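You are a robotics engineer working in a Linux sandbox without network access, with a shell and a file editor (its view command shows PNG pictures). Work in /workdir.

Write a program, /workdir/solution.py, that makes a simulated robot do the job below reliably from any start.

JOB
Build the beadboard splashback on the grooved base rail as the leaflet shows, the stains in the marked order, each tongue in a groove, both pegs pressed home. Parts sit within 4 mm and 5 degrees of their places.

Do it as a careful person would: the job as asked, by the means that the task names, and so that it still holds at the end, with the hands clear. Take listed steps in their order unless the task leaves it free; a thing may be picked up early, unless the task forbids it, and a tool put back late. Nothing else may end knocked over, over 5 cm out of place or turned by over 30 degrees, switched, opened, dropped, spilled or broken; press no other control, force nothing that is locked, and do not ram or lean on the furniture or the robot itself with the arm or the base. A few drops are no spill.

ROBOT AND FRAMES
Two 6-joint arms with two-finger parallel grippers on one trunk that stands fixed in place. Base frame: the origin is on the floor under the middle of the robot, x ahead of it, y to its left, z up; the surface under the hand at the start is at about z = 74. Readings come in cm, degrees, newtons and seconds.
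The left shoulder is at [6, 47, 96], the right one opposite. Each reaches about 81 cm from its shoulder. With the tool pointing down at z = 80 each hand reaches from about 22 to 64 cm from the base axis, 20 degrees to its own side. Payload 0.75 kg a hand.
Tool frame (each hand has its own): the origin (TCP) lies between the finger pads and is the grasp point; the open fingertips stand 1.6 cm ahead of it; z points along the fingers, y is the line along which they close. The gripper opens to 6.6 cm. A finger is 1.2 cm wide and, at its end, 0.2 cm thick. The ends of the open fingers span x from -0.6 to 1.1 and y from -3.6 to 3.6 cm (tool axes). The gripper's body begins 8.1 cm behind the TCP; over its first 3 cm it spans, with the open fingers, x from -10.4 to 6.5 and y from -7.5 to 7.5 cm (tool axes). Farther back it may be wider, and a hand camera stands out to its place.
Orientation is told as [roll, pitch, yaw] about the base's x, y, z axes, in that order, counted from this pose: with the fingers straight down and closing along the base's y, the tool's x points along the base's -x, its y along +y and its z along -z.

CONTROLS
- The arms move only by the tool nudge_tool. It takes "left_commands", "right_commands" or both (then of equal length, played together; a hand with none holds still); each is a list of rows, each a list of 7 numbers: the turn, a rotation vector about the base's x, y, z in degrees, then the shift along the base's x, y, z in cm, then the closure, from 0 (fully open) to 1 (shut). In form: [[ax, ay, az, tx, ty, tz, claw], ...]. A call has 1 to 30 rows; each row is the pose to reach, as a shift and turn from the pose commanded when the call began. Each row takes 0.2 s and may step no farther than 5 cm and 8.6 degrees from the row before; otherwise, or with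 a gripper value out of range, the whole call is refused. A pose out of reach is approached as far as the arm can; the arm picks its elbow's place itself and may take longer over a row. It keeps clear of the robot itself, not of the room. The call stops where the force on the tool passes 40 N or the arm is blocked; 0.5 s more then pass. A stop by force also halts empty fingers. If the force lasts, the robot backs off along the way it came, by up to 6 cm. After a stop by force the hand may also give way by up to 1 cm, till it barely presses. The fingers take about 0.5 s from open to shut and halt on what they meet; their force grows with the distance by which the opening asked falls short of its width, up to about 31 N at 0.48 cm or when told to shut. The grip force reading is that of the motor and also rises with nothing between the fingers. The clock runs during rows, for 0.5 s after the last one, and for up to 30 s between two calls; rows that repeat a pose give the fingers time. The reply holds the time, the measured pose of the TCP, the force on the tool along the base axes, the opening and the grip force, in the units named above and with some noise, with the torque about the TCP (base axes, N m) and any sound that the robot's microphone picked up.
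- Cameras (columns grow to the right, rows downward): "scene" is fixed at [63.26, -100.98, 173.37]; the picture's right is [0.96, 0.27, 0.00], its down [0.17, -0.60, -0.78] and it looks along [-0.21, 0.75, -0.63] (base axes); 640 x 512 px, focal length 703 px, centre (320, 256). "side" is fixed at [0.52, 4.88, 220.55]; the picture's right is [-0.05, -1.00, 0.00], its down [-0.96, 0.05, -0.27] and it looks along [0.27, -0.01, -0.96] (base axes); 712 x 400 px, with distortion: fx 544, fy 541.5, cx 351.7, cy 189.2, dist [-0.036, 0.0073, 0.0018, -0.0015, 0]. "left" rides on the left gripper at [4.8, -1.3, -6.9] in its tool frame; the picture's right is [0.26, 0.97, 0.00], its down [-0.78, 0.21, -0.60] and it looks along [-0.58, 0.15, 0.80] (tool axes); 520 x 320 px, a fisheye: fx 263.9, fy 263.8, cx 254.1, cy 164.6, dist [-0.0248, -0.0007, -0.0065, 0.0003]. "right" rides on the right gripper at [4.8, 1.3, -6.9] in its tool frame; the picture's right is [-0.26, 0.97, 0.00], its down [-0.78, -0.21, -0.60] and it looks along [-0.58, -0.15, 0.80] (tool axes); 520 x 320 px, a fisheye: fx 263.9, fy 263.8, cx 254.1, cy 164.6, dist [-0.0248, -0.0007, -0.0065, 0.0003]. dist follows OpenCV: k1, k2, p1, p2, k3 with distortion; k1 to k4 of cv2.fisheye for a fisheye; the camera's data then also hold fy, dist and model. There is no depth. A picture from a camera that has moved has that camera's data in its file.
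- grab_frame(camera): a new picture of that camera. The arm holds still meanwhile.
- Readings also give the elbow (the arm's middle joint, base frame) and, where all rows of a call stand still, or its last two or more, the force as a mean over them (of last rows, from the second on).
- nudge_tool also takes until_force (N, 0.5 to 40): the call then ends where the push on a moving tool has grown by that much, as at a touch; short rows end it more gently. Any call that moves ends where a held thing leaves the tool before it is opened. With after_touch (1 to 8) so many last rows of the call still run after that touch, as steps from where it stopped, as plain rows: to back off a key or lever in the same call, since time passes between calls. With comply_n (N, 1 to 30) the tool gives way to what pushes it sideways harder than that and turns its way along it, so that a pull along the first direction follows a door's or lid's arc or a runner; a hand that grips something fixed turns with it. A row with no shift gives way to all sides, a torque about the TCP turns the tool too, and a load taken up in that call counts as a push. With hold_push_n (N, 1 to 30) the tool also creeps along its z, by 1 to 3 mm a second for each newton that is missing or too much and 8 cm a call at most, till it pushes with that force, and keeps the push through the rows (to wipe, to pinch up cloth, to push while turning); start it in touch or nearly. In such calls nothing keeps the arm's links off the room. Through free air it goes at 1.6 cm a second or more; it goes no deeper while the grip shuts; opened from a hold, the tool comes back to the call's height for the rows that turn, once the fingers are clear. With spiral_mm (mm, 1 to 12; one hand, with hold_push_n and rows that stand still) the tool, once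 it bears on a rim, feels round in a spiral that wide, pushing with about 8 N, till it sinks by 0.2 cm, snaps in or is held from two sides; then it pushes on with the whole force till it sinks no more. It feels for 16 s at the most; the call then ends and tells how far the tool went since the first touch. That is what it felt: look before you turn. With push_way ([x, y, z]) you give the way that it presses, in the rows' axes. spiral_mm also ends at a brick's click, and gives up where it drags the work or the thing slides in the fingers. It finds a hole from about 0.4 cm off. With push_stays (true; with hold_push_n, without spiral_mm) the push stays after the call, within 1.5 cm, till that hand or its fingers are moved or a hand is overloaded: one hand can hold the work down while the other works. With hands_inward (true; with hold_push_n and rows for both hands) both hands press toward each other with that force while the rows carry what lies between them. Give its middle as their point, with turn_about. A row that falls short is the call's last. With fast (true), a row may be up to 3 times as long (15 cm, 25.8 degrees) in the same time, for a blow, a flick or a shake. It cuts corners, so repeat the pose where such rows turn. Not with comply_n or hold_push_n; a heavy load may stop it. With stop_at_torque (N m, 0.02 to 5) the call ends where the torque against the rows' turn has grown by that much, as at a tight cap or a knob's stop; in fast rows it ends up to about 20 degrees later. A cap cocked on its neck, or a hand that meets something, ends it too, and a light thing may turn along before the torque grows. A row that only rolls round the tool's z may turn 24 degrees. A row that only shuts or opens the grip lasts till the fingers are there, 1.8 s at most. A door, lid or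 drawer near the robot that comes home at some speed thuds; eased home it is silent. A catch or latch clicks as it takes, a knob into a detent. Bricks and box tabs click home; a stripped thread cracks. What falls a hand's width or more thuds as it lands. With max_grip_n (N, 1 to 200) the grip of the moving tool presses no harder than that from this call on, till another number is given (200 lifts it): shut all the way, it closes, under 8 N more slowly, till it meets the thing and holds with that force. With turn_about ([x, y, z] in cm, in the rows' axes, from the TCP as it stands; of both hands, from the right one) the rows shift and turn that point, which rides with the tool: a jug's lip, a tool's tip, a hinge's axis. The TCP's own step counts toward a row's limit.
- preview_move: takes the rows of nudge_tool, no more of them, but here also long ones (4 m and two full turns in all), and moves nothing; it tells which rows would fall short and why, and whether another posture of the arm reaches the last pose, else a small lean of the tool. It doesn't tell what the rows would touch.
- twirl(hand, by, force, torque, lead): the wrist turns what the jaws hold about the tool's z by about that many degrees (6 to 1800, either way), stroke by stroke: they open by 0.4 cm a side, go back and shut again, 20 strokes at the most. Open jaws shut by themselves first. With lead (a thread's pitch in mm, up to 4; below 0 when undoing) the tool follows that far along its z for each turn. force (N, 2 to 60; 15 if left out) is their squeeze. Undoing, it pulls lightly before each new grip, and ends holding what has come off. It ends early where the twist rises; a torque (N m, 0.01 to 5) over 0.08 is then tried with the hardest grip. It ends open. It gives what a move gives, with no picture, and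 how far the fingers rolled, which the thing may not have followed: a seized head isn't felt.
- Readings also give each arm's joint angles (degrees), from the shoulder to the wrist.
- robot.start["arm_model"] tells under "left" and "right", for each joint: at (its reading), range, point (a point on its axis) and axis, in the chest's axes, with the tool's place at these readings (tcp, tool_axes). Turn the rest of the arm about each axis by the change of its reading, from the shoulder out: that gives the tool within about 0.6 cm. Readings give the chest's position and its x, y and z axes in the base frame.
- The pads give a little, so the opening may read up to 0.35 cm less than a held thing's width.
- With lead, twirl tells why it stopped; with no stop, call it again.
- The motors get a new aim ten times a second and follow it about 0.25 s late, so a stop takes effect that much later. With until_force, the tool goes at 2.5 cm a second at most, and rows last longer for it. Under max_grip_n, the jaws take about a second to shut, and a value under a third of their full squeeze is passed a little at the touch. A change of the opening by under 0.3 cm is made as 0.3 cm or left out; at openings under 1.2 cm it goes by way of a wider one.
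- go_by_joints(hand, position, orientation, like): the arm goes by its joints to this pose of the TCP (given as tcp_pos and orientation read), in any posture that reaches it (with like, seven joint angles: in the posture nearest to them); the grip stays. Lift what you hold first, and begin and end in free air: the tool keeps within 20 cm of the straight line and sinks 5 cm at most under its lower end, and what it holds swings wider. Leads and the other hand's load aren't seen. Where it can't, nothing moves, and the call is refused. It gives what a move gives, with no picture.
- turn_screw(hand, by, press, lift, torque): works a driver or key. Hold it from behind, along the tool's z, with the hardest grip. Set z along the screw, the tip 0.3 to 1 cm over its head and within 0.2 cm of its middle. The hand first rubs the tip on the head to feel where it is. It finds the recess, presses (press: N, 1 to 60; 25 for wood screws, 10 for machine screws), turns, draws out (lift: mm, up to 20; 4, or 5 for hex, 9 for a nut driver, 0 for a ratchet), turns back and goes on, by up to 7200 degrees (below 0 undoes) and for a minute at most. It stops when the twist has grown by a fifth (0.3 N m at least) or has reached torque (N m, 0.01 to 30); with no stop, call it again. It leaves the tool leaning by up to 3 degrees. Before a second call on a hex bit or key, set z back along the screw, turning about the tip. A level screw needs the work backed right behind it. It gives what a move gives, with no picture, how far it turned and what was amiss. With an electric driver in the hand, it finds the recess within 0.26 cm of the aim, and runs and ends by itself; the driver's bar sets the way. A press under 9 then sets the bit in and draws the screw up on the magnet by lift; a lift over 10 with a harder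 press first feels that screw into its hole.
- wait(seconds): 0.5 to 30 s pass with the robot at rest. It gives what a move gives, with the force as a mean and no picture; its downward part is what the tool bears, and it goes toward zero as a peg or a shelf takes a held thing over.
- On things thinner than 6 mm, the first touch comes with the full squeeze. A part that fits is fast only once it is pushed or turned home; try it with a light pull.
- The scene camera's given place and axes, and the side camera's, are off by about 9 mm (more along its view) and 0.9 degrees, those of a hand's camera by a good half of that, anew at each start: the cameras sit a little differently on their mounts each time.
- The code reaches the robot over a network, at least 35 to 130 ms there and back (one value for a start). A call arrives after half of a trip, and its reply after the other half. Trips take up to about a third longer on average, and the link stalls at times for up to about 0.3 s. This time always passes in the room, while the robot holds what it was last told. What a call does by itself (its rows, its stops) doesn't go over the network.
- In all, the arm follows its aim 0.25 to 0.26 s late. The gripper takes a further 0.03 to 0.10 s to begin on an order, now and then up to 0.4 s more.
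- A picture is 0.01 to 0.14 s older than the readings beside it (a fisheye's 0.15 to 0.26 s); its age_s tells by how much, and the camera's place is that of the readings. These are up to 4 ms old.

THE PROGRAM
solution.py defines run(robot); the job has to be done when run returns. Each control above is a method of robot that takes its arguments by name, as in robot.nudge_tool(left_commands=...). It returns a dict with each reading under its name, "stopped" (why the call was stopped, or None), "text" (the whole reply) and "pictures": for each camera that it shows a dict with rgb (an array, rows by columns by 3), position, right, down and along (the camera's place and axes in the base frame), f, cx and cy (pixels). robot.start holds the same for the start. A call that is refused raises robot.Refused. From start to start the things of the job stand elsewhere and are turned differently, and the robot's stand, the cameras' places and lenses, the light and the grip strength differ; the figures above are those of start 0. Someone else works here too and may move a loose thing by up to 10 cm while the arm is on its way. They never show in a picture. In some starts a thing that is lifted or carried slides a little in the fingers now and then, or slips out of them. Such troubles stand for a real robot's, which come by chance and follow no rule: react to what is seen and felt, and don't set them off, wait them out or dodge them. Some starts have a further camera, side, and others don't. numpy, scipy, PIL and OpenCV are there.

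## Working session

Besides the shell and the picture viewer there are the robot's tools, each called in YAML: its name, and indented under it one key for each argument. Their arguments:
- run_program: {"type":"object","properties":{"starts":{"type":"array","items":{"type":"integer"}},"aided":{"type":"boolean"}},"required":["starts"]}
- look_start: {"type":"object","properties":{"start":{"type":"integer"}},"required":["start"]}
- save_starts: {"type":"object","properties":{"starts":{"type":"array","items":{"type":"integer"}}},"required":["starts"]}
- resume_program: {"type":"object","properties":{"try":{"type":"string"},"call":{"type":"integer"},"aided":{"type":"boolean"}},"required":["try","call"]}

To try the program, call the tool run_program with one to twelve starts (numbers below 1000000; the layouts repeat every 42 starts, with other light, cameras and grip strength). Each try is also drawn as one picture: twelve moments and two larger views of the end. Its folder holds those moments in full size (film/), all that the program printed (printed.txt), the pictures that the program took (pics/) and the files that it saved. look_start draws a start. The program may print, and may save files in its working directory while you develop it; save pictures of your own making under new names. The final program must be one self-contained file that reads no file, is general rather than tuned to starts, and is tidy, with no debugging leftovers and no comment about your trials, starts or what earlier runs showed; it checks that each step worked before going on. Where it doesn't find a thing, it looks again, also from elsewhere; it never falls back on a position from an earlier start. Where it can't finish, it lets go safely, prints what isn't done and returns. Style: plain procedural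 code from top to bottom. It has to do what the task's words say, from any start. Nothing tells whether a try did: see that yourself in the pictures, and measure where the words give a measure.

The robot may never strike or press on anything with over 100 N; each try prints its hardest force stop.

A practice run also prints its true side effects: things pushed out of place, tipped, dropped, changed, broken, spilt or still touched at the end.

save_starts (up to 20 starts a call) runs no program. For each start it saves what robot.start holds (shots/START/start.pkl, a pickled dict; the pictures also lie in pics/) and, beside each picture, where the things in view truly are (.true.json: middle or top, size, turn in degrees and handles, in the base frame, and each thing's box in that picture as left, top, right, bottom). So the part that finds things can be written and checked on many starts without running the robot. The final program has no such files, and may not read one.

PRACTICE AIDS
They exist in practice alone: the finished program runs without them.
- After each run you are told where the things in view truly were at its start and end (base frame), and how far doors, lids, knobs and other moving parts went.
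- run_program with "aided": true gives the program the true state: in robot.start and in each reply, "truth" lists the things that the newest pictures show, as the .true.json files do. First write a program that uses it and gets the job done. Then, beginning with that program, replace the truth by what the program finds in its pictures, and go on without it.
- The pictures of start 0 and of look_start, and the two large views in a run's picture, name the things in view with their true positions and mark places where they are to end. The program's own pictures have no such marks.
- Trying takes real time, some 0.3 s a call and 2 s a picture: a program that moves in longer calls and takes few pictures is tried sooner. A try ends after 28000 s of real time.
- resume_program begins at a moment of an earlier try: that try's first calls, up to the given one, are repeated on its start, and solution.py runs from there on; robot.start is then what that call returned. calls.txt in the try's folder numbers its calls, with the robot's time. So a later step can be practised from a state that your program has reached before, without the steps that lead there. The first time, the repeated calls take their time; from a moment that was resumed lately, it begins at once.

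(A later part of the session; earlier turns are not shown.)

```bash
cd /workdir; cat src/pb_fit.py
```

```text
# ---------------------------------------------------------------- putting parts in

def off_place(T, goal):
    """How far T is from goal: sideways, in height, and in degrees."""
    v = gap(T, goal)
    return norm(v[:2]), v[2], norm(v[3:]) / DEG


def watch(arm, target, distance=24.0):
    """A picture by the other hand's camera of what this arm works on."""
    return look_at(other(arm), target, (0.5 * arm.side, -0.9, 0.4), distance, arm.held)


def follow(arms, way, allowed=0.6):
    """Takes the held thing along a way in, and tells whether nothing held it back by more than is allowed."""
    for T in way[-2::-1]:
        reply = move_thing(arms, T, 0.45, touching=True)
        if reply["stopped"] or max(gap(tool_pose(arm) @ arm.grip, T)[2] for arm in arms) > allowed:
            return False
    return True


def hold_over(arm, way):
    """Takes the held thing to the start of its way in, once both cameras have shown how it sits in the fingers."""
    carry_to(arm, way[-1])
    own = take_shot(arm)
    if not measure_grip([arm], [own, watch(arm, arm.held.T[:3, 3] - 3 * UP)]):
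        raise Setback(f"the cameras do not show the {arm.held.kind} in the hand")
    move_thing([arm], way[-1])


def lower_in(arm, way, where="panel"):
    """Brings the held thing in along the way, under the other hand's camera, and lets go of it once it stands."""
    thing = arm.held
    for aside in (0, 0, 0.17, -0.17, 0.35, -0.35):
        hold_over(arm, way)
        follow([arm], shift(*aside * state.fixture.T[:3, 1]) @ way)
        measure_grip([arm], [take_shot(other(arm))])
        sideways, height, turn = off_place(thing.T, way[0])
        if height < 1.0 and sideways < 1.2 and turn < 8:
            let_go([arm], where)
            return
        straight([arm], [shift(z=way[-1, 2, 3] - thing.T[2, 3]) @ aimed_pose(arm)], 0.7)
    raise Setback(f"the {thing.kind} does not go in")


def standing_doubts(thing, seat):
    """How a part that stands in a seat may lean or be shifted."""
    foot = seat @ shift(z=thing.shape.boxes[:, 0, 2].min())
    return [spread_about(foot, (size, 0.05, 0.5 * size), (3 * size, 4 * size, size), thing) for size in (0.25, 0.8)]


def inspect(thing, goal, shots):
    """Finds in the pictures how a part stands that should be at goal, and tells how far it is from there."""
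    if not refit(shots, thing, standing_doubts(thing, goal)):
        thing.where = "lost"
        raise Setback(f"the {thing.kind} is not to be seen in its place")
    return off_place(thing.T, goal)


def make_way(arm, tools):
    """Takes the other arm aside if it stands near any of these poses of the tool."""
    path = solve(arm, tools)
    if (clearance(arm, path, arm.width, body_of(other(arm))) < clearance(arm, path, arm.width, [])).any():
        rest(other(arm))


def come_up(arm, T, way, run_up):
    """Takes the shut fingertips along way till they are just short of the pose T, and tells by how much they stay behind."""
    start, end = shift(*-run_up * way) @ T, shift(*-0.8 * way) @ T
    set_fingers([arm], 0)
    make_way(arm, between(start, shift(*2 * way) @ T))
    travel(arm, solve(arm, start))
    straight([arm], [end], 0.7, touching=True)
    return gap(end, tool_pose(arm))[:3] @ way


def press_down(thing, point, force):
    """Presses straight down on a level face of the thing, which is to end at point; returns the arm that did."""
    arm, T, cost = choose_poke(shift(*point) @ spin(0, np.pi), (0.6, 0.6), 0, (0, 15, 30, 45), 3, obstacles(thing))
    if np.isinf(cost):
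        raise Setback(f"no fingertip reaches the {thing.kind}")
    come_up(arm, T, -UP, 3)
    for share in (0.4, 0.7, 1, 1):
        u = solve(arm, shift(z=max(gap(tool_pose(arm), T)[2] - 0.4, 0)) @ T)
        wrench = -share * force * np.r_[UP, np.cross(1.6 * T[:3, 2], UP)]
        if glide([arm], [[u + wrench @ jacobian(arm, u) / STIFFNESS]], 0.4, touching=True)["stopped"]:
            break
    straight([arm], [shift(z=3) @ T])
    return arm


def rub_in(arm, T, way, press, rub):
    """Presses the fingertips along way to press cm beyond the pose T, while they rub to and fro by rub."""
    depths = np.linspace(-0.8, press, 29)[1:]
    sways = np.sin(np.arange(28) * np.pi / 4) * (depths > 0)
    path = solve(arm, np.array([shift(*depth * way + sway * rub) @ T for depth, sway in zip(depths, sways)]))
    send([arm], [path[np.isfinite(strain(path))]], True)


def stands_in_mortise(post, goal):
    sideways, height, turn = off_place(post.T, goal)
    return post.where == "panel" and sideways < 0.4 and height < 0.3 and turn < 3


def stand_post(post, side):
    """Stands a post in its mortise; the second one leans out as it goes in, to take the last tongue from below."""
    goal = in_panel(side * POST_X, 0, POST_Z)
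    if not stands_in_mortise(post, goal):
        stations = ((0, -0.2, 0), (0, 2.4, 0), (0, 3.9, 0), (0, 6.5, 0)) if side < 0 else (
            (0, -0.2, 0), (0, 1, 0), (-0.1, 2.1, 0), (0, 2.2, 6), (0, 3.9, 6), (1.0, 6.5, 6))
        way = np.array([goal @ shift(x, 0, height - 8.85) @ spin(1, lean * DEG) @ shift(z=8.85) for x, height, lean in stations])
        arm, way = fetch(post, make_plan(post, [way], [0]))
        lower_in(arm, way)
        post.T = goal
        inspect(post, goal, [take_shot(other(arm))])
    if not stands_in_mortise(post, goal):
        raise Setback(f"the {post.kind} does not stand upright in its mortise")
    post.T = goal


def stands_in_slot(board):
    T = inv(state.fixture.T) @ board.T
    return board.where == "panel" and abs(T[1, 3]) < 0.7 and T[2, 3] < SLOT_FLOOR + 8.9 and min(T[0, 0], abs(T[2, 2])) > 0.98


def push_board(board, goal, press, rub):
    """Pushes a board along the slot, low on its tongue, to goal or as near as one arm reaches; returns that arm."""
    along = goal[:3, 0]
    space = max(gap(board.T, goal)[:3] @ along, 0)
    for short in np.arange(0, max(space - 1, 0.1), 2):
        end, run_up = goal @ shift(short), space - short + 1.7
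        face = end @ shift(2.4, 0, RAIL_TOP - SLOT_FLOOR - 6.3) @ spin(1, -np.pi / 2)
        pushed = Record(T=end @ shift(-1.0), shape=board.shape)
        arm, T, cost = choose_poke(face, (1.2, 0.25), 0.7, (0, 20, 35, 50, 65, 80, 95), run_up, obstacles(board) + [pushed])
        if np.isfinite(cost):
            behind = come_up(arm, T, -along, run_up)
            if behind < 1.5 and not short:
                rub_in(arm, T, -along, press, rub * goal[:3, 1])
            behind = max(gap(T, tool_pose(arm))[:3] @ -along, 0)
            board.T = end @ shift(behind)
            straight([arm], [shift(*(behind + 2.5) * along) @ T])
            if behind > 2:
                raise Setback("a board jams in the slot")
            return arm
    raise Setback("no fingertip reaches the board")


def shows_groove(arm, board):
    """Whether the board in the slot has its groove at the free edge, where the tongue belongs."""
    seat = in_panel(apply(inv(state.fixture.T), board.T[:3, 3])[0], 0, SLOT_FLOOR + 8)
    shot = look_at(arm, apply(seat, [2.4, 0, 2]), (1, -0.15, 0.7), 16, board)
    board.T = seat
    refit([shot], board, standing_doubts(board, seat)[:1])
    return groove_shade(shot, board, 1) > 0.3


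def set_board(board, index):
    """Stands the board in the rail's slot, clear of the last one, and pushes it onto that one's tongue."""
    goal = in_panel(board_x(index), 0, SLOT_FLOOR + 8)
    if not stands_in_slot(board):
        gaps = [1.4] + [space for space in (3, 6, 10, 15) if board_x(index) + space < 21.5]
        ways = [np.array([goal @ shift(space + x, 0, height) for x, height in ((0, -0.1), (0, 0.9), (0, 2.3), (1, 5))])
                for space in gaps]
        lower_in(*fetch(board, make_plan(board, ways, 0.15 * np.array(gaps))))
    for press, rub, allowed in ((2.4, 0.5, 0.18), (2.8, 0.8, 0.22), (3.2, 0.4, 0.27)):
        arm = push_board(board, goal, press, rub)
        sideways, height, turn = inspect(board, goal, [look_at(arm, board.T[:3, 3], (0.1, -1, 0.45), 22, board)])
        if sideways < allowed and height < 0.3 and turn < 2:
            board.T = goal
            return
        if sideways > 0.35 and shows_groove(arm, board):
            board.T = board.T @ spin(2, np.pi)
            raise Setback("a board stands the wrong way round")
    raise Setback("a board does not go onto the tongue")


def cap_grasps(cap, way, things):
    """A grasp near its own end of the cap for each arm, for taking it along the way, and their cost."""
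    grasps, total = [], 0
    for arm in state.arms:
        end = spin(2, np.pi * (arm.side * way[0, 1, 0] < 0))
        choice = [Record(**{**vars(g), "G": end @ g.G}) for g in CAP_END_GRASPS]
        costs = handling_costs(arm, cap, choice, way, things) + handling_costs(arm, cap, choice, way[:-3:-1], things)
        grasps.append(choice[costs.argmin()])
        total += costs.min()
    return grasps, total


def cap_way(T):
    """The cap's poses from T, straight up and over the panel, down to its place."""
    goal = in_panel(0, 0, CAP_TOP - 1.1)
    goal = goal @ spin(2, np.pi * (T[:3, 0] @ goal[:3, 0] < 0))
    over = shift(z=3.5) @ goal
    up = shift(z=over[2, 3] - T[2, 3]) @ T
    return np.r_[between(T, up, 6), between(up, over, 6), [goal]]


def take_cap(cap):
    """Picks the cap up with both hands; lays it ready first where it has to."""
    if cap.where == "hand" or np.isinf(cap_grasps(cap, cap_way(cap.T), obstacles(cap))[1]):
        park_cap(cap)
    grasps, cost = cap_grasps(cap, cap_way(cap.T), obstacles(cap))
    if np.isinf(cost):
        raise Setback("the hands cannot bring the cap to its place")
    for arm in state.arms:
        rest(arm)
    pick_up(state.arms, cap, grasps)


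def lower_cap(cap):
    """Lowers the groove of the cap, held by both hands, over the posts and the boards."""
    arms = state.arms
    over, goal = cap_way(cap.T)[-2:]
    move_thing(arms, shift(z=over[2, 3] - cap.T[2, 3]) @ cap.T, 2)
    for aside in (0, 0.15, -0.15, 0.3, -0.3):
        move_thing(arms, over, 1.5)
        refit([take_shot(arm) for arm in arms], cap, [spread_of(cap.T, (size, 0.15, size), (1, 2 * size, 0.3)) for size in (0.3, 0.8)])
        for arm in arms:
            arm.grip = inv(tool_pose(arm)) @ cap.T
        if follow(arms, shift(*aside * goal[:3, 1]) @ raised(goal, (-0.3, 0.3, 1.5, 3.5))):
            break
    move_thing(arms, goal, 0.4, touching=True)
    let_go(arms, "panel")
    cap.T = goal


def put_cap(cap):
    """Puts the cap on the posts and sees that it sits down on both."""
    if not all(arm.held for arm in state.arms):
        take_cap(cap)
    lower_cap(cap)
    goal = cap.T
    for _ in range(3):
        inspect(cap, goal, [look_at(arm, in_panel(-20 * arm.side, 0, CAP_TOP)[:3, 3], (-0.3 * arm.side, -1, 0.4), 20, cap)
                            for arm in state.arms])
        ends = apply(cap.T, [(-20, 0, 1.1), (20, 0, 1.1)])
        if ends[:, 2].max() < TABLE + CAP_TOP + 0.25 and off_place(cap.T, goal)[0] < 0.35:
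            return
        press_down(cap, ends[ends[:, 2].argmax()], 18)
    raise Setback("the cap does not sit down on the posts")


PEG_TIP = (0, 0, -1.9)
PEG_TOUCHES = ((0.12, 0), (0.34, 0), (-0.08, 0), (0.22, 0.16), (0.22, -0.16), (0, 0.16), (0, -0.16), (0.55, 0), (-0.28, 0))


def arm_for(peg):
    return state.arms[things_of("peg")[1] is peg]


def hole_of(arm):
    return in_panel(-arm.side * POST_X, 0, CAP_TOP)


def insertions(arm):
    return [raised(hole_of(arm) @ roll, (0.5, 3.1)) for roll in ROLLS]


def peg_costs(arm, peg, things):
    """For each grasp of the head: what it takes the arm to bring the peg into its own hole."""
    return np.min([handling_costs(arm, peg, HEAD_GRASPS, way, things) for way in insertions(arm)], 0)


def take_peg(peg, arm):
    """Picks the peg up by its head so that the arm can set it; lays it ready first where it has to."""
    inserting = peg_costs(arm, peg, obstacles(peg))
    if (inserting + handling_costs(arm, peg, HEAD_GRASPS, raised(peg.T))).min() > 4:
        park_peg(peg)
    costs = inserting + handling_costs(arm, peg, HEAD_GRASPS, raised(peg.T))
    if np.isinf(costs.min()):
        raise Setback("no grasp brings the peg to its hole")
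    rest(other(arm))
    pick_up([arm], peg, [HEAD_GRASPS[costs.argmin()]])


def measure_peg(arm, shot):
    """Finds from the hand's own picture how the peg sits in the fingers, also if it has been turned far in them."""
    peg, fits = arm.held, []
    before = peg.T
    axis = before[:3, :3].T @ tool_pose(arm)[:3, 1]
    for turn in (0, -15, 15, -30, 30, -45, 45, -65, 65):
        peg.T = before @ shift(z=1.3) @ twist(np.r_[0, 0, 0, turn * DEG * axis]) @ shift(z=-1.3)
        doubt = spread_about(tool_pose(arm) @ shift(z=1), (0.2, 0.08, 0.2), (1.5, 5, 1), peg)
        fit = fit_outline([shot], peg, peg, doubt)
        fits.append((fit.share * min(fit.length / 30, 1), peg.T))
        if fits[-1][0] > 0.8:
            break
    share, peg.T = max(fits, key=lambda entry: entry[0])
    if share < 0.45:
        peg.T = before
        raise Setback("the camera does not show the peg in the hand")
    arm.grip = inv(tool_pose(arm)) @ peg.T


def sight_hole(peg, arm):
    """Holds the peg upright over the arm's own hole, and returns the pose in which it would be home in it."""
    for _ in range(4):
        arm, way = fetch(peg, make_plan(peg, insertions(arm), np.zeros(len(ROLLS)), [holding(arm)]))
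        carry_to(arm, way[-1])
        measure_peg(arm, take_shot(arm))
        if off_place(peg.T, way[-1])[2] < 6:
            break
    shots = []
    for aside in (-2.5, 2.5):
        move_thing([arm], shift(*aside * tool_pose(arm)[:3, 1] * (1, 1, 0)) @ way[-1])
        shots.append(take_shot(arm))
    for shot in shots:
        shot.T = true_links(arm, shot.joints)[-1] @ camera_mount(arm)
    return pose(way[0, :3, :3], find_hole(shots, hole_of(arm)) - 0.7 * UP)


def steady_at(arm, T):
    """Brings the held peg's tip exactly to where it is at the pose T, always from the same side; returns the aim for that."""
    aim, side = T, 0.5 * tool_pose(arm)[:3, 1] * (1, 1, 0)
    for _ in range(5):
        for offset in (side + UP, 0.4 * UP, 0 * UP):
            move_thing([arm], shift(*offset) @ aim, 0.5, touching=True)
        miss = apply(arm.held.T, PEG_TIP) - apply(T, PEG_TIP)
        if norm(miss[:2]) < 0.05:
            break
        aim = shift(*-0.8 * miss) @ aim
    return aim


def start_peg(peg, arm):
    """Sets the held peg into the arm's own hole; feels for it with light touches along the camera's line of sight."""
    rest(other(arm))
    home = sight_hole(peg, arm)
    across = unit(tool_pose(arm)[:3, 1] * (1, 1, 0))
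    for along, aside in PEG_TOUCHES:
        spot = shift(*along * np.cross(across, UP) + aside * across) @ home
        aim = steady_at(arm, shift(z=2.9) @ spot)
        if follow([arm], raised(aim, (-1.5, -0.9, 0)), 0.35) or peg.T[2, 3] < home[2, 3] + 1.95:
            break
        move_thing([arm], shift(z=3.8) @ spot, 0.7)
        measure_peg(arm, take_shot(arm))
        if off_place(peg.T, home)[2] > 12:
            raise Setback("the peg has turned in the fingers")
    else:
        raise Setback("the peg misses its hole")
    let_go([arm], "panel")
    peg.T = shift(z=1.4) @ home


def set_peg(peg):
    """Sets the peg into its hole and presses it home."""
    arm = arm_for(peg)
    if peg.where == "table":
        take_peg(peg, arm)
    if peg.where == "hand":
        start_peg(peg, arm)
    home = shift(z=TABLE + CAP_TOP - 0.7 - peg.T[2, 3]) @ peg.T
    for force in (22, 26, 30):
        press_down(peg, apply(home, [0, 0, 1.9]), force)
        peg.T = home
        _, height, _ = inspect(peg, home, [look_at(arm, home[:3, 3] + UP, (0, -1, 0.2), 13, peg)])
        if height < 0.15:
            return
    raise Setback("a peg does not go home")


# ---------------------------------------------------------------- laying things ready

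def once_built(thing):
    """What will be in the way of handling the thing when the panel stands."""
    return [t for t in obstacles(thing) if t.where == "fixed" or (t.kind, t.where) == ("peg", "table")] + [
        Record(T=in_panel(0, 0, -2.3 * (thing.kind == "cap")), shape=SHAPES["panel"], kind="panel", where="panel")]


def as_lying(thing):
    return thing.T if thing.where == "table" and lies_flat(thing) else in_panel(0) @ RESTING[thing.kind][0]


def moved_to(T, places):
    """The poses of a thing that lies at T when it is moved to these places (x, y, degrees turned)."""
    poses = spin(2, places[:, 2] * DEG) @ pose(T[:3, :3])
    poses[:, :3, 3] = apply(state.fixture.T, np.c_[places[:, :2], np.full(len(places), T[2, 3] - TABLE)])
    return poses


def room_for(thing, poses, things):
    points = apply(poses, thing.shape.skin)
    return room(points, np.zeros(points.shape[1]), things)


def pick_costs(thing, things):
    return np.array([handling_costs(arm, thing, grasps_for(thing), raised(thing.T), things) for arm in state.arms])


def lay_down(thing, spots, costs, judge=None):
    """Moves a thing that lies on the table, or is held, to the best of these spots; judge adds to the cost of a spot."""
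    if thing.where == "hand":
        arm = holders()[0]
        grasps = [holding(arm)]
        moves = reach_costs(arm, grasps, spots)[None]
    else:
        make_room(thing)
        picks = pick_costs(thing, obstacles(thing))
        chosen = np.unique([k for row in picks for k in np.argsort(row)[:30] if np.isfinite(row[k])])
        grasps = [grasps_for(thing)[k] for k in chosen]
        moves = [row[chosen, None] + reach_costs(arm, grasps, spots) for arm, row in zip(state.arms, picks) if grasps]
    if not grasps or not len(spots):
        raise Setback(f"the {thing.kind} cannot be laid ready")
    best = np.argsort(costs + np.min(moves, (0, 1)))[:50]
    extras = costs[best] + [judge(T) if judge else 0 for T in spots[best]]
    heights = np.array([0.1, 0.4, 0.9] if thing.kind == "peg" or thing.where == "hand" else [0.1])
    ways = [raised(T, (height, 2, 4.5)) for T in spots[best] for height in heights]
    arm, way = fetch(thing, make_plan(thing, ways, np.add.outer(extras, 6 * (heights - 0.1)).ravel(), grasps))
    carry_to(arm, way[-1])
    move_thing([arm], way[0], 0.7, touching=True)
    let_go([arm], "table")
    thing.T = shift(z=-4.5) @ way[-1]
    if refit([take_shot(arm)], thing, lying_doubts(thing)) < 0.5:
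        thing.where = "lost"
    if thing.where == "lost":
        search(thing)


def park_post(post, kept_free):
    """Lays a post near the table's front, clear of what is to be kept free."""
    lying = as_lying(post)
    askew = np.arctan2(lying[0, 2], lying[1, 2]) / DEG
    spots = moved_to(lying, grid(np.arange(-21, 22, 2), np.arange(-24, -17, 1.5), askew + np.array([-8, 0, 8, 172, 180, 188])))
    spots = spots[(room_for(post, spots, obstacles(post)) > 1) & (room_for(post, spots, kept_free) > 2.8)]
    lay_down(post, spots, 0.1 * norm(spots[:, :3, 3] - post.T[:3, 3], axis=1))


def park_peg(peg, kept_free=()):
    """Lays the peg in front of the rail, if it can where the arm on its hole's side will take it."""
    spots = moved_to(as_lying(peg), grid(np.arange(-26, 27, 2), np.arange(-24, -7, 1.25), np.arange(0, 360, 30)))
    least = room_for(peg, spots, obstacles(peg) + list(kept_free))
    spots, least = spots[least > 1.3], least[least > 1.3]
    upright = [g for g in HEAD_GRASPS if g.G[1, 2] < -0.7 and abs(g.G[1, 1]) < 0.1 and g.G[2, 2] < -0.4]
    near_panel = np.maximum(0, 12 + apply(inv(state.fixture.T), spots[:, :3, 3])[:, 1])
    arm, later = arm_for(peg), once_built(peg)
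    inserting = peg_costs(arm, peg, later)
    lay_down(peg, spots, np.minimum(reach_costs(arm, upright, spots).min(0), 4) + 0.4 * near_panel + AMPLE - least,
             lambda T: min((inserting + handling_costs(arm, peg, HEAD_GRASPS, raised(T), later)).min(), 5))


def crowding(cap, spots):
    """For each loose thing (rows), at which of these spots the cap would keep the fingers from it."""
    loose = [thing for thing in obstacles(cap) if thing.where == "table"]
    return loose, np.array([room_for(cap, spots, [thing]) < (1.3 if thing.kind == "peg" else 2.4)
                            for thing in loose]).reshape(-1, len(spots))


def park_cap(cap):
    """Lays the cap in front of the rail, where both hands can take it beside the standing panel; clears that place first."""
    lying = as_lying(cap) @ spin(2, np.pi * (as_lying(cap)[:3, 0] @ cap.T[:3, 0] < 0))
    askew = gap(cap_way(lying)[-1], lying)[5] / DEG
    spots = moved_to(lying, grid((-3.4, -2, 0, 2, 3.4), np.arange(-15, -10, 1.0), askew + np.array([-3, 0, 3])))
    later = [thing for thing in once_built(cap) if thing.where != "table"]
    costs = np.array([min(cap_grasps(cap, cap_way(T), later)[1], 20) for T in spots])
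    loose, crowded = crowding(cap, spots)
    best = np.argmin(costs + 2 * crowded.sum(0))
    for thing, in_the_way in zip(loose, crowded[:, best]):
        if in_the_way and cap.where == "table":
            attempt(park_peg if thing.kind == "peg" else park_post, thing, [Record(T=spots[best], shape=cap.shape)])
    free = room_for(cap, spots, obstacles(cap)) > 0.7
    lay_down(cap, spots[free], (costs + 10 * crowding(cap, spots)[1].sum(0))[free])


def make_room(thing):
    """Where a loose neighbour keeps the fingers from a lying thing, moves that neighbour away."""
    for neighbour in obstacles(thing):
        if (thing.where == neighbour.where == "table" and np.isinf(pick_costs(thing, obstacles(thing)).min())
                and np.isfinite(pick_costs(thing, obstacles(thing, neighbour)).min())):
            moves = grid(np.arange(-9, 10, 1.5), np.arange(-9, 10, 1.5), (-4, 0, 4))
            spots = moved_to(neighbour.T, moves + (inv(state.fixture.T) @ neighbour.T)[:3, 3] * (1, 1, 0))
            free = (room_for(neighbour, spots, obstacles(neighbour)) > 0.7) & (room_for(neighbour, spots, [thing]) > 2.8)
            lay_down(neighbour, spots[free], 0.2 * norm(moves[free], axis=1))


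def sweeps_for(peg):
    """Ways of an upright board that shift the peg toward where a hand can take it, and how poor each outcome is.

    The board's face pushes the peg, or its tongue ploughs the peg aside, as from close by the rail.
    """
    x, y, _ = apply(inv(state.fixture.T), apply(peg.T, [0, 0, 0.5]))
    strokes = []
    if abs(y) < 5.4 and abs(x) < 26:
        for way, slant in grid((-1, 1), (35, 45)):
            blade = spin(2, np.arctan2(-np.sign(y) * np.sin(slant * DEG), way * np.cos(slant * DEG))) @ shift(-2.4)
            ends = [shift(x + way * along, 2.55 * np.sign(y)) @ blade for along in (-3.3, 7.5)]
            strokes.append((*ends, (x + 3 * way, 7 * np.sign(y)), -3))
    for heading, length, aside, flip in grid(np.arange(0, 360, 20) * DEG, (4, 8), (-1, 0, 1), (-0.5, 0.5)):
        frame = shift(x, y) @ spin(2, heading)
        ends = [frame @ shift(along, aside) @ spin(2, flip * np.pi) for along in (-3.8, length - 1.6)]
        strokes.append((*ends, apply(frame, [length, 0, 0])[:2], 0.5 * abs(aside)))
    for heading, side, beyond in grid(np.arange(0, 360, 15) * DEG, (-1, 1), (1.1, 2)):
        frame = shift(x, y) @ spin(2, heading)
        ends = [frame @ shift(along, -side * beyond) @ spin(2, -side * 45 * DEG) @ shift(-2.4) for along in (-2.3, 7.5)]
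        strokes.append((*ends, apply(frame, [3, 3 * side, 0])[:2], 2.5 - 0.5 * beyond))
    ways, costs = [], []
    for start, end, (x, y), cost in strokes:
        start, end = (in_panel(0, 0, 8.35) @ T for T in (start, end))
        way = np.array([shift(z=5.5) @ end, end, start, shift(z=5.5) @ start])
        swept = apply(between(start, end, 2), SHAPES["board"].skin)
        if room(swept, np.zeros(swept.shape[1]), [t for t in obstacles(peg) if t.where != "hand"]).min() > 0.1:
            spot = in_panel(x, y, 0.8)[:3, 3]
            far = min(norm((spot - arm.shoulder)[:2]) for arm in state.arms)
            free = 3 + room(spot[None, None], np.array([3.0]), [t for t in obstacles(peg) if t.where != "hand"])[0]
            ways.append(way)
            costs.append(cost + 0.6 * max(far - 60, 0) + 1.2 * max(5.5 - free, 0) + 3 * max(-22 - y, 0))
    if not ways:
        raise GiveUp("a peg lies where it cannot be swept from")
    best = np.argsort(costs)[:16]
    return [ways[k] for k in best], np.array(costs)[best] - min(costs)


def sweep_peg(board, peg):
    """Sweeps a peg that no hand can take with a board's lower end, stroke by stroke, till one can."""
    for _ in range(12):
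        if pick_costs(peg, [t for t in obstacles(peg) if t.where != "hand"]).min() < 4:
            return
        arm, way = fetch(board, make_plan(board, *sweeps_for(peg)))
        hold_over(arm, way)
        make_way(arm, way @ inv(arm.grip))
        for T in way[-2::-1]:
            move_thing([arm], T, 0.5, touching=True)
        peg.T, peg.where = way[1], "lost"
        search(peg)
    raise GiveUp("a peg lies where no hand can take it")


def rack_again(board):
    """Puts the board back into a rack: leaning, one corner first, which then finds the end of the slot."""
    if board.where == "rack":
        return
    stations = ((0, 0, 0), (0, 1.2, 0), (0.3, 2.0, 4), (0.3, 1.9, 10), (-0.7, 1.9, 10), (-0.7, 3.2, 10), (-0.7, 5, 10))
    ways = [np.array([slot @ shift(end * (2.4 + x), 0, height - 8) @ spin(1, end * lean * DEG) @ shift(-2.4 * end, 0, 8)
                      for x, height, lean in stations]) for slot in free_slots() for end in (-1, 1)]
    arm, way = fetch(board, make_plan(board, ways, np.zeros(len(ways))))
    lower_in(arm, way, "rack")
    board.T = way[0]


def set_aside(thing):
    """Frees the hand: a board goes back into a rack, anything else onto a clear spot of the table."""
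    if thing.kind == "board":
        return rack_again(thing)
    places = grid(np.arange(-24, 25, 3), np.arange(-23, -7, 2), np.arange(0, 360, 15))
    spots = np.concatenate([moved_to(in_panel(0) @ resting, places) for resting in RESTING[thing.kind]])
    least = room_for(thing, spots, obstacles(thing))
    lay_down(thing, spots[least > 1], AMPLE - least[least > 1])


def put_down(arms):
    """Lowers what the hands hold till it rests on something, and lets go."""
    thing = arms[0].held
    poses = raised(thing.T, -np.arange(0, 60, 0.2))
    rests = (room_for(thing, poses, obstacles(thing)) < 0) | (apply(poses, thing.shape.skin)[..., 2].min(1) < TABLE)
    move_thing(arms, poses[rests.argmax()], touching=True)
    let_go(arms, "lost")
```

```bash
cd /workdir; cat src/pa_handle.py src/p8_find.py
```

```text
# ---------------------------------------------------------------- picking up and handing over

def refit(shots, thing, doubts, enough=0.8):
    """Fits the thing to the pictures, with ever wider doubts about its pose, and tells how well the best one fits."""
    before, best = thing.T, (0.3, thing.T)
    for doubt in doubts:
        thing.T = before
        share = fit_outline(shots, thing, thing, doubt).share
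        if share > best[0] + 0.05:
            best = (share, thing.T)
        if share > enough:
            break
    thing.T = best[1]
    return best[0] if best[1] is not before else 0.0


def turn_to_fit(shots, post, doubt):
    """Fits the tongued post with its tongue on either side, keeps the better, and tells whether that is the other side."""
    fits = []
    for T in (post.T, post.T @ shift(0.2) @ spin(2, np.pi)):
        post.T = T
        fits.append((fit_outline(shots, post, post, doubt).share, post.T))
    turned = fits[1][0] > fits[0][0]
    post.T = fits[int(turned)][1]
    return turned


def confirm(shots, thing, doubts):
    """Fits the thing to the pictures once more; it is a setback if it, or anything else, has left its place on the table."""
    if thing.where != "lost" and refit(shots, thing, doubts) < 0.55 and thing.where == "table" and not thing.stayed:
        thing.where = "lost"
    if lost_things() and thing.where != "hand":
        raise Setback(f"the {lost_things()[0].kind} is no longer where it was")


def seat_in_fingers(arm, thing, grasp):
    """Notes that the arm holds the thing, squared up and centred by the pads."""
    now = inv(tool_pose(arm)) @ thing.T
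    closing = grasp.G[:3, 1].round() if thing.kind == "board" else grasp.G[:3, 1]
    now = twist(np.r_[0, 0, 0, np.cross(now[:3, :3] @ closing, [0, 1, 0])]) @ now
    now[1, 3] = inv(grasp.G)[1, 3]
    arm.held, arm.grip, arm.grasp, thing.where = thing, now, grasp, "hand"
    thing.T = tool_pose(arm) @ arm.grip


def holders():
    return [arm for arm in state.arms if arm.held]


def holding(arm):
    """The grasp with which the arm truly holds its thing."""
    return Record(**{**vars(arm.grasp), "G": inv(arm.grip)})


def close_on(arms, thing, grasps, doubts):
    """Comes up to the thing, looks at it once more, and grips it."""
    for arm, grasp in zip(arms, grasps):
        set_fingers([arm], min(arm.opening, grasp.opening))
        travel(arm, solve(arm, thing.T @ grasp.G @ BACK_OFF[-1]))
        set_fingers([arm], grasp.opening)
    confirm([take_shot(arm) for arm in arms], thing, doubts)
    straight(arms, [thing.T @ grasp.G @ BACK_OFF[-2] for grasp in grasps], 1.5)
    straight(arms, [thing.T @ grasp.G for grasp in grasps], 0.7)
    if thing.kind == "peg":
        touch_table(arms[0])
    set_fingers(arms, 0)
    if any(not -0.3 < arm.width - grasp.thickness < 0.3 for arm, grasp in zip(arms, grasps)):
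        back_off(arms, grasps[0].opening)
        raise Setback(f"the fingers missed the {thing.kind}")
    seen = thing.T
    for arm, grasp in zip(arms, grasps):
        below_table = min(gap(tool_pose(arm), seen @ grasp.G)[2], 0) * (thing.kind == "peg")
        thing.T = shift(z=below_table) @ seen
        seat_in_fingers(arm, thing, grasp)


def back_off(arms, opening):
    """Opens the fingers and draws them back."""
    for arm in arms:
        arm.held = None
    set_fingers(arms, opening)
    straight(arms, [aimed_pose(arm) @ BACK_OFF[-1] for arm in arms], 1.5)


def let_go(arms, where):
    arms[0].held.where = where
    back_off(arms, arms[0].grasp.opening)


def lies_flat(thing):
    return abs(thing.T[2, :3]).max() > np.cos(2 * DEG) and thing.T[2, 3] < TABLE + 2


def lying_doubts(thing):
    """How a thing may lie on the table otherwise than thought: a little, or having been shifted."""
    if not lies_flat(thing):
        return [spread_of(thing.T, (size, size, size), (4 * size, 4 * size, 8 * size)) for size in (0.25, 0.8)]
    turn = 10 if thing.kind == "peg" else 3
    return [spread_of(np.eye(4), (size, size, 0.02), (0.1, 0.1, turn * (size + 0.3))) for size in (0.3, 1.0)]


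def pick_up(arms, thing, grasps):
    standing = [spread_of(np.eye(4), (0.2, 0.2, 0.02), (0.7, 0.7, 1))]
    close_on(arms, thing, grasps, lying_doubts(thing) if thing.where == "table" else standing)
    straight(arms, [shift(z=4.5) @ aimed_pose(arm) for arm in arms], 1.2)


def grip_doubts(arm):
    """How the thing may sit otherwise than thought: a little, or having slid."""
    sizes = ((0.15, 5), (0.3, 16)) if arm.held.kind == "peg" else ((0.25, 2), (0.6, 6), (1.2, 14))
    return [spread_about(tool_pose(arm) @ shift(z=1), (slide, 0.05, slide), (0.5, turn, 1), arm.held) for slide, turn in sizes]


def measure_grip(arms, shots):
    """Finds from pictures how the thing sits in the fingers, and tells whether they showed it."""
    thing = arms[0].held
    share = refit(shots, thing, grip_doubts(arms[0]))
    for arm in arms:
        arm.grip = inv(tool_pose(arm)) @ thing.T
    return share > 0


def choose_meeting(giver, plan, level, to_beat):
    """The taker's grasp and the giver's joint readings for a handover, with at most level more to follow; or None."""
    thing, taker, held = giver.held, other(giver), holding(giver)
    allow_handovers(plan, level)
    costs = handover_costs(giver, held, reach_costs(giver, [held], MEETINGS)[0], plan, level, 0.2)
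    costs[costs >= to_beat] = np.inf
    costs += 0.05 * np.argsort(np.argsort(costs, 1), 1)
    for best in np.argsort(costs, axis=None)[:min(600, np.isfinite(costs).sum())]:
        g, m = np.unravel_index(best, costs.shape)
        grasp, meeting = plan.grasps[g], MEETINGS[m]
        giving, taking = solve(giver, meeting @ held.G @ BACK_OFF), solve(taker, meeting @ grasp.G @ BACK_OFF)
        if not np.isfinite(strain(np.r_[giving, taking])).all():
            continue
        posed = Record(**{**vars(giver), "joints": giving[0]})
        if (free_way(giver, giving[:1]).min() > 2 and clearance(giver, giving, OPENING, obstacles(thing)).min() > 2
                and clearance(taker, taking, grasp.opening, obstacles(thing) + body_of(posed)).min() > 0.3):
            return grasp, giving[0]
    return None


def hand_over(giver, grasp, joints):
    """Holds the thing out at these joint readings; the other hand looks at it from the side, and takes it with this grasp."""
    thing, taker = giver.held, other(giver)
    rest(taker)
    travel(giver, joints)
    own = take_shot(giver)
    side = tool_pose(giver)[:3, 1]
    side *= np.sign(side @ (taker.shoulder + 20 * UP - thing.T[:3, 3]))
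    measure_grip([giver], [own, look_at(taker, thing.T[:3, 3], side @ state.fixture.T[:3, :3], 22, thing)])
    close_on([taker], thing, [grasp], grip_doubts(giver)[:1])
    back_off([giver], giver.grasp.opening)
    rest(giver)


def fetch(thing, plan):
    """Gets the thing into a hand that can bring it in; returns that arm and the best way in for it."""
    if thing.where != "hand":
        make_room(thing)
        arm, grasp = choose_pick(thing, plan)
        rest(other(arm))
        pick_up([arm], thing, [grasp])
    for left in range(plan.levels)[::-1]:
        arm = holders()[0]
        costs = way_costs(arm, thing, [holding(arm)], plan)
        meeting = choose_meeting(arm, plan, left - 1, costs.min() - 1) if left and costs.min() > 5 else None
        if meeting is None:
            break
        hand_over(arm, *meeting)
    if np.isinf(costs.min()):
        raise Setback(f"the {thing.kind} cannot be brought in as it is held")
    return arm, plan.ways[costs.argmin()]


def carry_to(arm, T):
    travel(arm, solve(arm, T @ inv(arm.grip)))


def move_thing(arms, T, pace=1.0, touching=False):
    return straight(arms, [T @ inv(arm.grip) for arm in arms], pace, touching)


# ---------------------------------------------------------------- finding things

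def place_fixture(T):
    """Enters the rail and the racks, with a board in each slot of the racks, at T."""
    state.things = []
    state.fixture = add_thing("fixture", T, "fixed")
    for x, y in RACK_SLOTS:
        add_thing("board", in_panel(x, y, 8.5), "rack")


def find_fixture(pictures):
    """Finds the rail and the racks in the pictures of the fixed cameras, searching all of the table before the robot."""
    middle = shift(52, 0, TABLE) @ spin(2, -np.pi / 2)
    place_fixture(middle)
    shots = [make_shot(picture, grey_gains(picture["rgb"])) for picture in pictures]
    tops = np.concatenate([grid(np.arange(a[0] + 1, b[0], 1.7), np.arange(a[1] + 0.8, b[1], 1.4), [b[2]])
                           for a, b in SHAPES["fixture"].boxes])
    around = grid(np.arange(-46, 46.1, 1.7), np.arange(-25, 9.1, 1.7), [0])
    apart = np.min([np.maximum(a - around, around - b)[:, :2].max(1) for a, b in SHAPES["fixture"].boxes], 0)
    around = around[(apart > 0.8) & (apart < 5)]
    probes = []
    for shot in shots:
        eye = shot.T[:3, 3]
        bare = around[np.isinf(first_hit(eye, apply(middle, around) - eye, state.things))]
        probes.append((shot, cv2.GaussianBlur(shot.wood, (0, 0), 1.5), np.r_[tops, bare],
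                       np.r_[np.full(len(tops), 1 / len(tops)), np.full(len(bare), -1 / len(bare))]))
    best = np.zeros(3)
    for steps in ((np.arange(-20, 21, 2), np.arange(-24, 25, 2), np.arange(-15, 16, 5)),
                  (np.arange(-2, 2.1, 0.5), np.arange(-2, 2.1, 0.5), np.arange(-4, 4.1, 1))):
        guesses = best + grid(*steps)
        poses = middle @ spin(2, guesses[:, 2] * DEG)
        poses[:, :2, 3] += guesses[:, :2]
        scores = np.concatenate([sum(sample(wood, pixels(shot, apply(part, points))) @ signs
                                     for shot, wood, points, signs in probes)
                                 for part in np.array_split(poses, 16)])
        best = guesses[scores.argmax()]
    place_fixture(poses[scores.argmax()])
    fit_outline(shots[:1], state.fixture, state.fixture, spread_of(middle, (0.7, 0.7, 0.001), (0.001, 0.001, 1.5)))
    place_fixture(state.fixture.T)


CELL = 0.2
MAP_X, MAP_Y = np.arange(-54, 54, CELL), np.arange(-28, 42, CELL)
POST_PRINT = [(-1.9, 1.9, -7.85, 5.35), (-1.2, 1.2, -8.85, 8.85)]
FOOTPRINTS = {"leaflet": [(-21, 21, 0, 12)], "cap": [(-26.5, 26.5, -1.8, 1.8)], "tongued post": POST_PRINT,
              "grooved post": POST_PRINT, "board": [(-2.3, 2.3, -8, 8)],
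              "peg": [(-0.8, 0.8, -1.9, -0.7), (-0.35, 0.35, -0.7, 1.8)]}
LYING = spin(0, np.pi / 2)
ON_FACE = [shift(z=1.3) @ LYING @ spin(2, a) for a in (0, np.pi)]
ON_EDGE = [shift(z=1.8) @ LYING @ spin(2, a) for a in (np.pi / 2, -np.pi / 2)]
RESTING = {"cap": [shift(z=1.1)], "peg": [shift(z=0.8) @ LYING],
           "grooved post": [ON_FACE[0], ON_EDGE[0]], "tongued post": [T @ shift(-0.1) for T in ON_FACE] + ON_EDGE[:1],
           "board": [shift(z=-0.7) @ T for T in ON_FACE]}


def table_map(shots):
    """The table from above, just over its top: 1 where all pictures show some unknown thing, 0 where it is bare."""
    points = apply(state.fixture.T, grid(MAP_X, MAP_Y, [0.85]))
    filled, views = np.ones(len(points), np.float32), np.zeros(len(points))
    for shot in shots:
        uv = pixels(shot, points)
        seen = sample(shot.usable * ~cover(shot, obstacles(), 0.15), uv) > 0
        seen &= (points - shot.T[:3, 3]) @ shot.T[:3, 2] > 1
        filled[seen] = np.minimum(filled, sample(shot.solid, uv))[seen]
        views += seen
    return np.minimum(filled, 0.3 + 0.35 * views).astype(np.float32).reshape(len(MAP_X), len(MAP_Y))


def likely_places(filled, kind, count):
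    """The places and turns (with scores) at which the kind's footprint matches the map best."""
    prints = np.array(FOOTPRINTS[kind], float)
    half = int(np.hypot(abs(prints[:, :2]).max(), abs(prints[:, 2:]).max()) / CELL) + 7
    cells = grid(*2 * [np.arange(-half, half + 1) * CELL], [0])
    best, turns = np.full(filled.shape, -1.0), np.zeros(filled.shape)
    for turn in {"leaflet": np.arange(-45, 46, 3), "cap": np.arange(-90, 90, 2)}.get(kind, np.arange(0, 360, 5)) * DEG:
        x, y, _ = apply(spin(2, -turn), cells).T
        apart = np.min([np.maximum.reduce([x0 - x, x - x1, y0 - y, y - y1]) for x0, x1, y0, y1 in prints], 0)
        inside, ring = apart < -0.05, (apart > 0.15) & (apart < 0.9) & ((y < 8) | (kind != "leaflet"))
        kernel = (inside / inside.sum() - ring / ring.sum()).reshape(2 * half + 1, -1).astype(np.float32)
        scores = cv2.filter2D(filled, -1, kernel, borderType=cv2.BORDER_CONSTANT)
        turns[scores > best], best = turn, np.maximum(best, scores)
    best[:, MAP_Y > (40 if kind == "leaflet" else 22)] = -1
    places = []
    for _ in range(count):
        i, j = np.unravel_index(best.argmax(), best.shape)
        places.append((in_panel(MAP_X[i], MAP_Y[j]) @ spin(2, turns[i, j]), best[i, j]))
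        best[max(0, i - 12):i + 13, max(0, j - 12):j + 13] = -1
    return [(T, score) for T, score in places if score > 0.35]


def nearest_shots(shots, thing, count=6):
    """The closest pictures that show most of the thing."""
    points = apply(thing.T, thing.shape.skin)
    return sorted(shots, key=lambda s: norm(s.T[:3, 3] - thing.T[:3, 3]) / (in_view(s, points).mean() ** 2 + 0.01))[:count]


def faces_of(box):
    """Points spread over a box's faces, and their outward normals, each as long as the area that its point stands for."""
    counts = np.ceil((box[1] - box[0]) / 1.5)
    cell = (box[1] - box[0]) / counts
    lines = [low + size * (np.arange(count) + 0.5) for low, size, count in zip(box[0], cell, counts)]
    points, normals = [], []
    for axis, side in np.ndindex(3, 2):
        points.append(grid(*lines[:axis], [box[side, axis]], *lines[axis + 1:]))
        normals += [np.eye(3)[axis] * (2 * side - 1) * cell.prod() / cell[axis]] * len(points[-1])
    return np.concatenate(points), np.array(normals)


def unexplained(shot):
    """For each pixel: 1 where it shows some unknown thing over the table, -1 where it shows the bare table, else 0."""
    table = Record(T=state.fixture.T, shape=Record(boxes=np.array([[(-52, -27.5, -0.1), (52, 16, 0)]])))
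    known = shot.usable * cover(shot, [table], 0) * ~cover(shot, obstacles(), 0.25)
    return cv2.GaussianBlur((2 * shot.solid - 1) * known, (0, 0), 2)


def fallen_pose(signs, thing, spots, start):
    """The pose, flat, upright or propped up, in which a board or post best covers what pictures show of unknown things.

    The search sets out from the pose start, turned every way, at each of the spots. Returns the score too.
    """
    random = np.random.default_rng(3)
    points, normals = faces_of(thing.shape.boxes[0])
    poses = spin(2, random.uniform(0, 2 * np.pi, len(spots))) @ start
    poses[:, :3, 3] += spots
    for size in np.geomspace(2.5, 0.1, 26):
        moves = size * random.normal(size=(len(poses), 6)) * random.uniform(0, 1.5, (len(poses), 1))
        poses[:, :3, 3] += moves[:, :3]
        poses[:, :3, :3] = poses[:, :3, :3] @ Rotation.from_rotvec(moves[:, 3:] * (9, 9, 18) * DEG).as_matrix()
        places, outward = apply(poses, points), normals @ np.swapaxes(poses[:, :3, :3], 1, 2)
        areas = [np.maximum(outward @ unit(shot.T[:3, 3] - poses[:, :3, 3])[..., None], 0)[..., 0] for shot, _ in signs]
        scores = np.mean([(area * sample(sign, pixels(shot, places))).sum(1) for (shot, sign), area in zip(signs, areas)], 0)
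        aloft = np.minimum(places[..., 2].min(1) - TABLE, room(places[:, ::2], np.zeros(len(points[::2])), obstacles()))
        scores -= np.maximum(-5 * aloft, 2 * aloft) + 0.3 * (poses[:, 2, 3] - TABLE)
        poses = np.repeat(poses[np.argsort(-scores)[:200]], 10, 0)
    return poses[0], scores.max()


def fallen_guesses(shots, thing, filled):
    """Poses, with their doubts and merits, in which a board or post may have come down."""
    random = np.random.default_rng(4)
    signs = [(shot, unexplained(shot)) for shot in shots]
    chances = (filled * (filled > 0.6) * (MAP_Y < 16)).ravel().astype(float) + 1e-6
    spots = np.r_[apply(state.fixture.T, random.choice(grid(MAP_X, MAP_Y, [0]), 5000, p=chances / chances.sum())),
                  random.normal((*thing.T[:2, 3], TABLE), (6, 6, 0), (3000, 3))]
    centre, guesses = shift(*thing.shape.boxes[0].mean(0)), []
    for start in (shift(z=3) @ LYING, shift(z=9.5)):
        T, score = fallen_pose(signs, thing, spots, start)
        body = T @ centre
        guesses += [(body @ spin(2, roll) @ spin(0, flip) @ inv(centre), spread_of(body, (0.5, 0.5, 0.6), (4, 4, 10)), 0.15)
                    for roll, flip in grid(np.arange(4) * np.pi / 2, (0, np.pi)) if score > 0]
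    return guesses


def find_on_table(shots, thing, fallen=False):
    """Looks in the pictures for a lost thing that lies on the table or, if fallen, on others; tells whether it was found."""
    filled, guesses, last = table_map(shots), [], thing.T
    for place, score in likely_places(filled, thing.kind, 3):
        doubt = spread_of(place, (0.25, 0.25, 0.03), (0.2, 0.2, 4 if thing.kind == "peg" else 1.2))
        guesses += [(place @ spin(2, turn) @ T, doubt, 0.3 * score) for T in RESTING[thing.kind] for turn in (0, np.pi)]
    if fallen and thing.kind not in ("peg", "cap"):
        guesses += fallen_guesses(shots, thing, filled)
    found = []
    for thing.T, doubt, merit in guesses:
        share = fit_outline(nearest_shots(shots, thing), thing, thing, doubt).share
        found.append((share + merit, share, thing.T))
    _, share, T = max(found, key=lambda entry: entry[0], default=(0, 0, last))
    thing.T, thing.where = (T, "table") if share > 0.45 else (last, "lost")
    return share > 0.45


def best_view(shots, faces, subject):
    """The picture that shows one of the faces (points and normal) largest: pixels a square cm, picture, points seen."""
    views = []
    for shot in shots:
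        eye = shot.T[:3, 3]
        for points, normal in faces:
            seen = in_view(shot, points) & (first_hit(eye, points - eye, obstacles(subject)) > 0.995)
            sizes = shot.lens["f"] ** 2 * ((eye - points) @ normal) / norm(eye - points, axis=1) ** 3
            views.append((sizes.mean() * seen.mean() ** 3, shot, points[seen]))
    return max(views, key=lambda view: view[0])


def clear_view(shots, faces, subject, toward):
    """A picture that shows one of the faces well, and the points seen; takes further pictures where there is none."""
    target = faces[0][0].mean(0)
    for aside in (0, -0.6, 0.6, None):
        size, shot, points = best_view(shots, faces, subject)
        if size > 12:
            return shot, points
        if aside is not None:
            shots.append(look_at(nearer_arm(target), target, np.add(toward, (aside, 0, 0)), 24, subject))
    raise GiveUp("a stain cannot be seen")


def colour_at(shot, points):
    """Brightness, red to green and green to blue, as logarithms."""
    red, green, blue = np.log(np.median(sample(shot.rgb, pixels(shot, points)), 0) / shot.level + 0.02)
    return np.array([green, red - green, green - blue])


STAINS = {"bare": (0.65, 0.09, 0.18), "honey": (0.27, 0.35, 0.59), "walnut": (-0.4, 0.33, 0.25)}


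def mark_colour(shots, index):
    """The colour of a mark on the rail's front, in the light in which the rail's own wood looks bare."""
    patch = apply(in_panel(board_x(index)), grid((-2.3, -0.6, -0.1, 0.4, 2.1), [-2.25], (2.2, 2.5, 2.8)))
    shot, points = clear_view(shots, [(patch, -state.fixture.T[:3, 1])], None, (0, -1, 0.9))
    on_mark = norm(points - patch.mean(0), axis=1) < 1
    return colour_at(shot, points[on_mark]) - colour_at(shot, points[~on_mark]) + STAINS["bare"]


def board_colour(shots, board):
    faces = [(apply(board.T, grid((-1.5, -0.2, 1), [0.6 * side], np.linspace(3.5, 7, 5))), side * board.T[:3, 1]) for side in (-1, 1)]
    return colour_at(*clear_view(shots, faces, board, (0, -0.6, 1)))


def match_stains(shots):
    """Gives each board the stain that it has, and returns the stains that the marks ask for, from left to right."""
    boards, stains = things_of("board"), np.array(list(STAINS.values()))
    wanted, offered = (norm((np.array(colours)[:, None] - stains) * (weight, 1.5, 1.2), axis=2) ** 2 for colours, weight in (
        ([mark_colour(shots, index) for index in range(BOARD_COUNT)], 0.5), ([board_colour(shots, b) for b in boards], 0.25)))
    unlike = wanted[:, None] + offered[None]
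    marks = []
    for mark, board in zip(*linear_sum_assignment(unlike.min(2))):
        boards[board].stain = list(STAINS)[unlike[mark, board].argmin()]
        marks.append(boards[board].stain)
    return marks


def groove_shade(shot, thing, side):
    """How much darker the middle of one narrow side (side is -1 or 1 along the thing's x) is than its lips."""
    edge, lip = -side * thing.shape.boxes[0, 0, 0], 0.7 * thing.shape.boxes[0, 1, 1]
    lines = np.array([apply(thing.T, grid([edge], [y], np.arange(-5, 7, 0.5))) for y in (-lip, lip, -0.1, 0, 0.1)])
    eye = shot.T[:3, 3]
    seen = in_view(shot, lines).all(0) & (first_hit(eye, lines[3] - eye, obstacles(thing)) > 1)
    light = np.log(sample(shot.features[..., 0], pixels(shot, lines)) + 10)
    return np.median((light[:2].min(0) - light[2:].min(0))[seen]) if seen.sum() > 5 else 0.0


def find_hole(shots, near):
    """The middle of the dark hole in the cap's top, from the rays to it and from the frame near, where it should be."""
    steps = np.arange(-1.6, 1.61, 0.04)
    points = apply(near, grid(steps, steps, [0]))
    H = np.eye(3) / 0.25 ** 2
    g = H @ near[:3, 3]
    for shot in shots:
        seen = in_view(shot, points).astype(np.float32)
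        grey = sample(shot.features[..., 0], pixels(shot, points))
        spot, around = (np.divide(*(cv2.GaussianBlur(image.reshape(len(steps), -1), (0, 0), size) + 1e-6
                                    for image in (seen * grey, seen))).ravel() for size in (4, 14))
        dark = seen * (1 - spot / around) * (norm(points - near[:3, 3], axis=1) < 1.1)
        if dark.max() > 0.1:
            ray = unit(points[dark.argmax()] - shot.T[:3, 3])
            across = (np.eye(3) - np.outer(ray, ray)) / 0.04 ** 2
            H, g = H + across, g + across @ shot.T[:3, 3]
    return np.linalg.solve(H, g)
```

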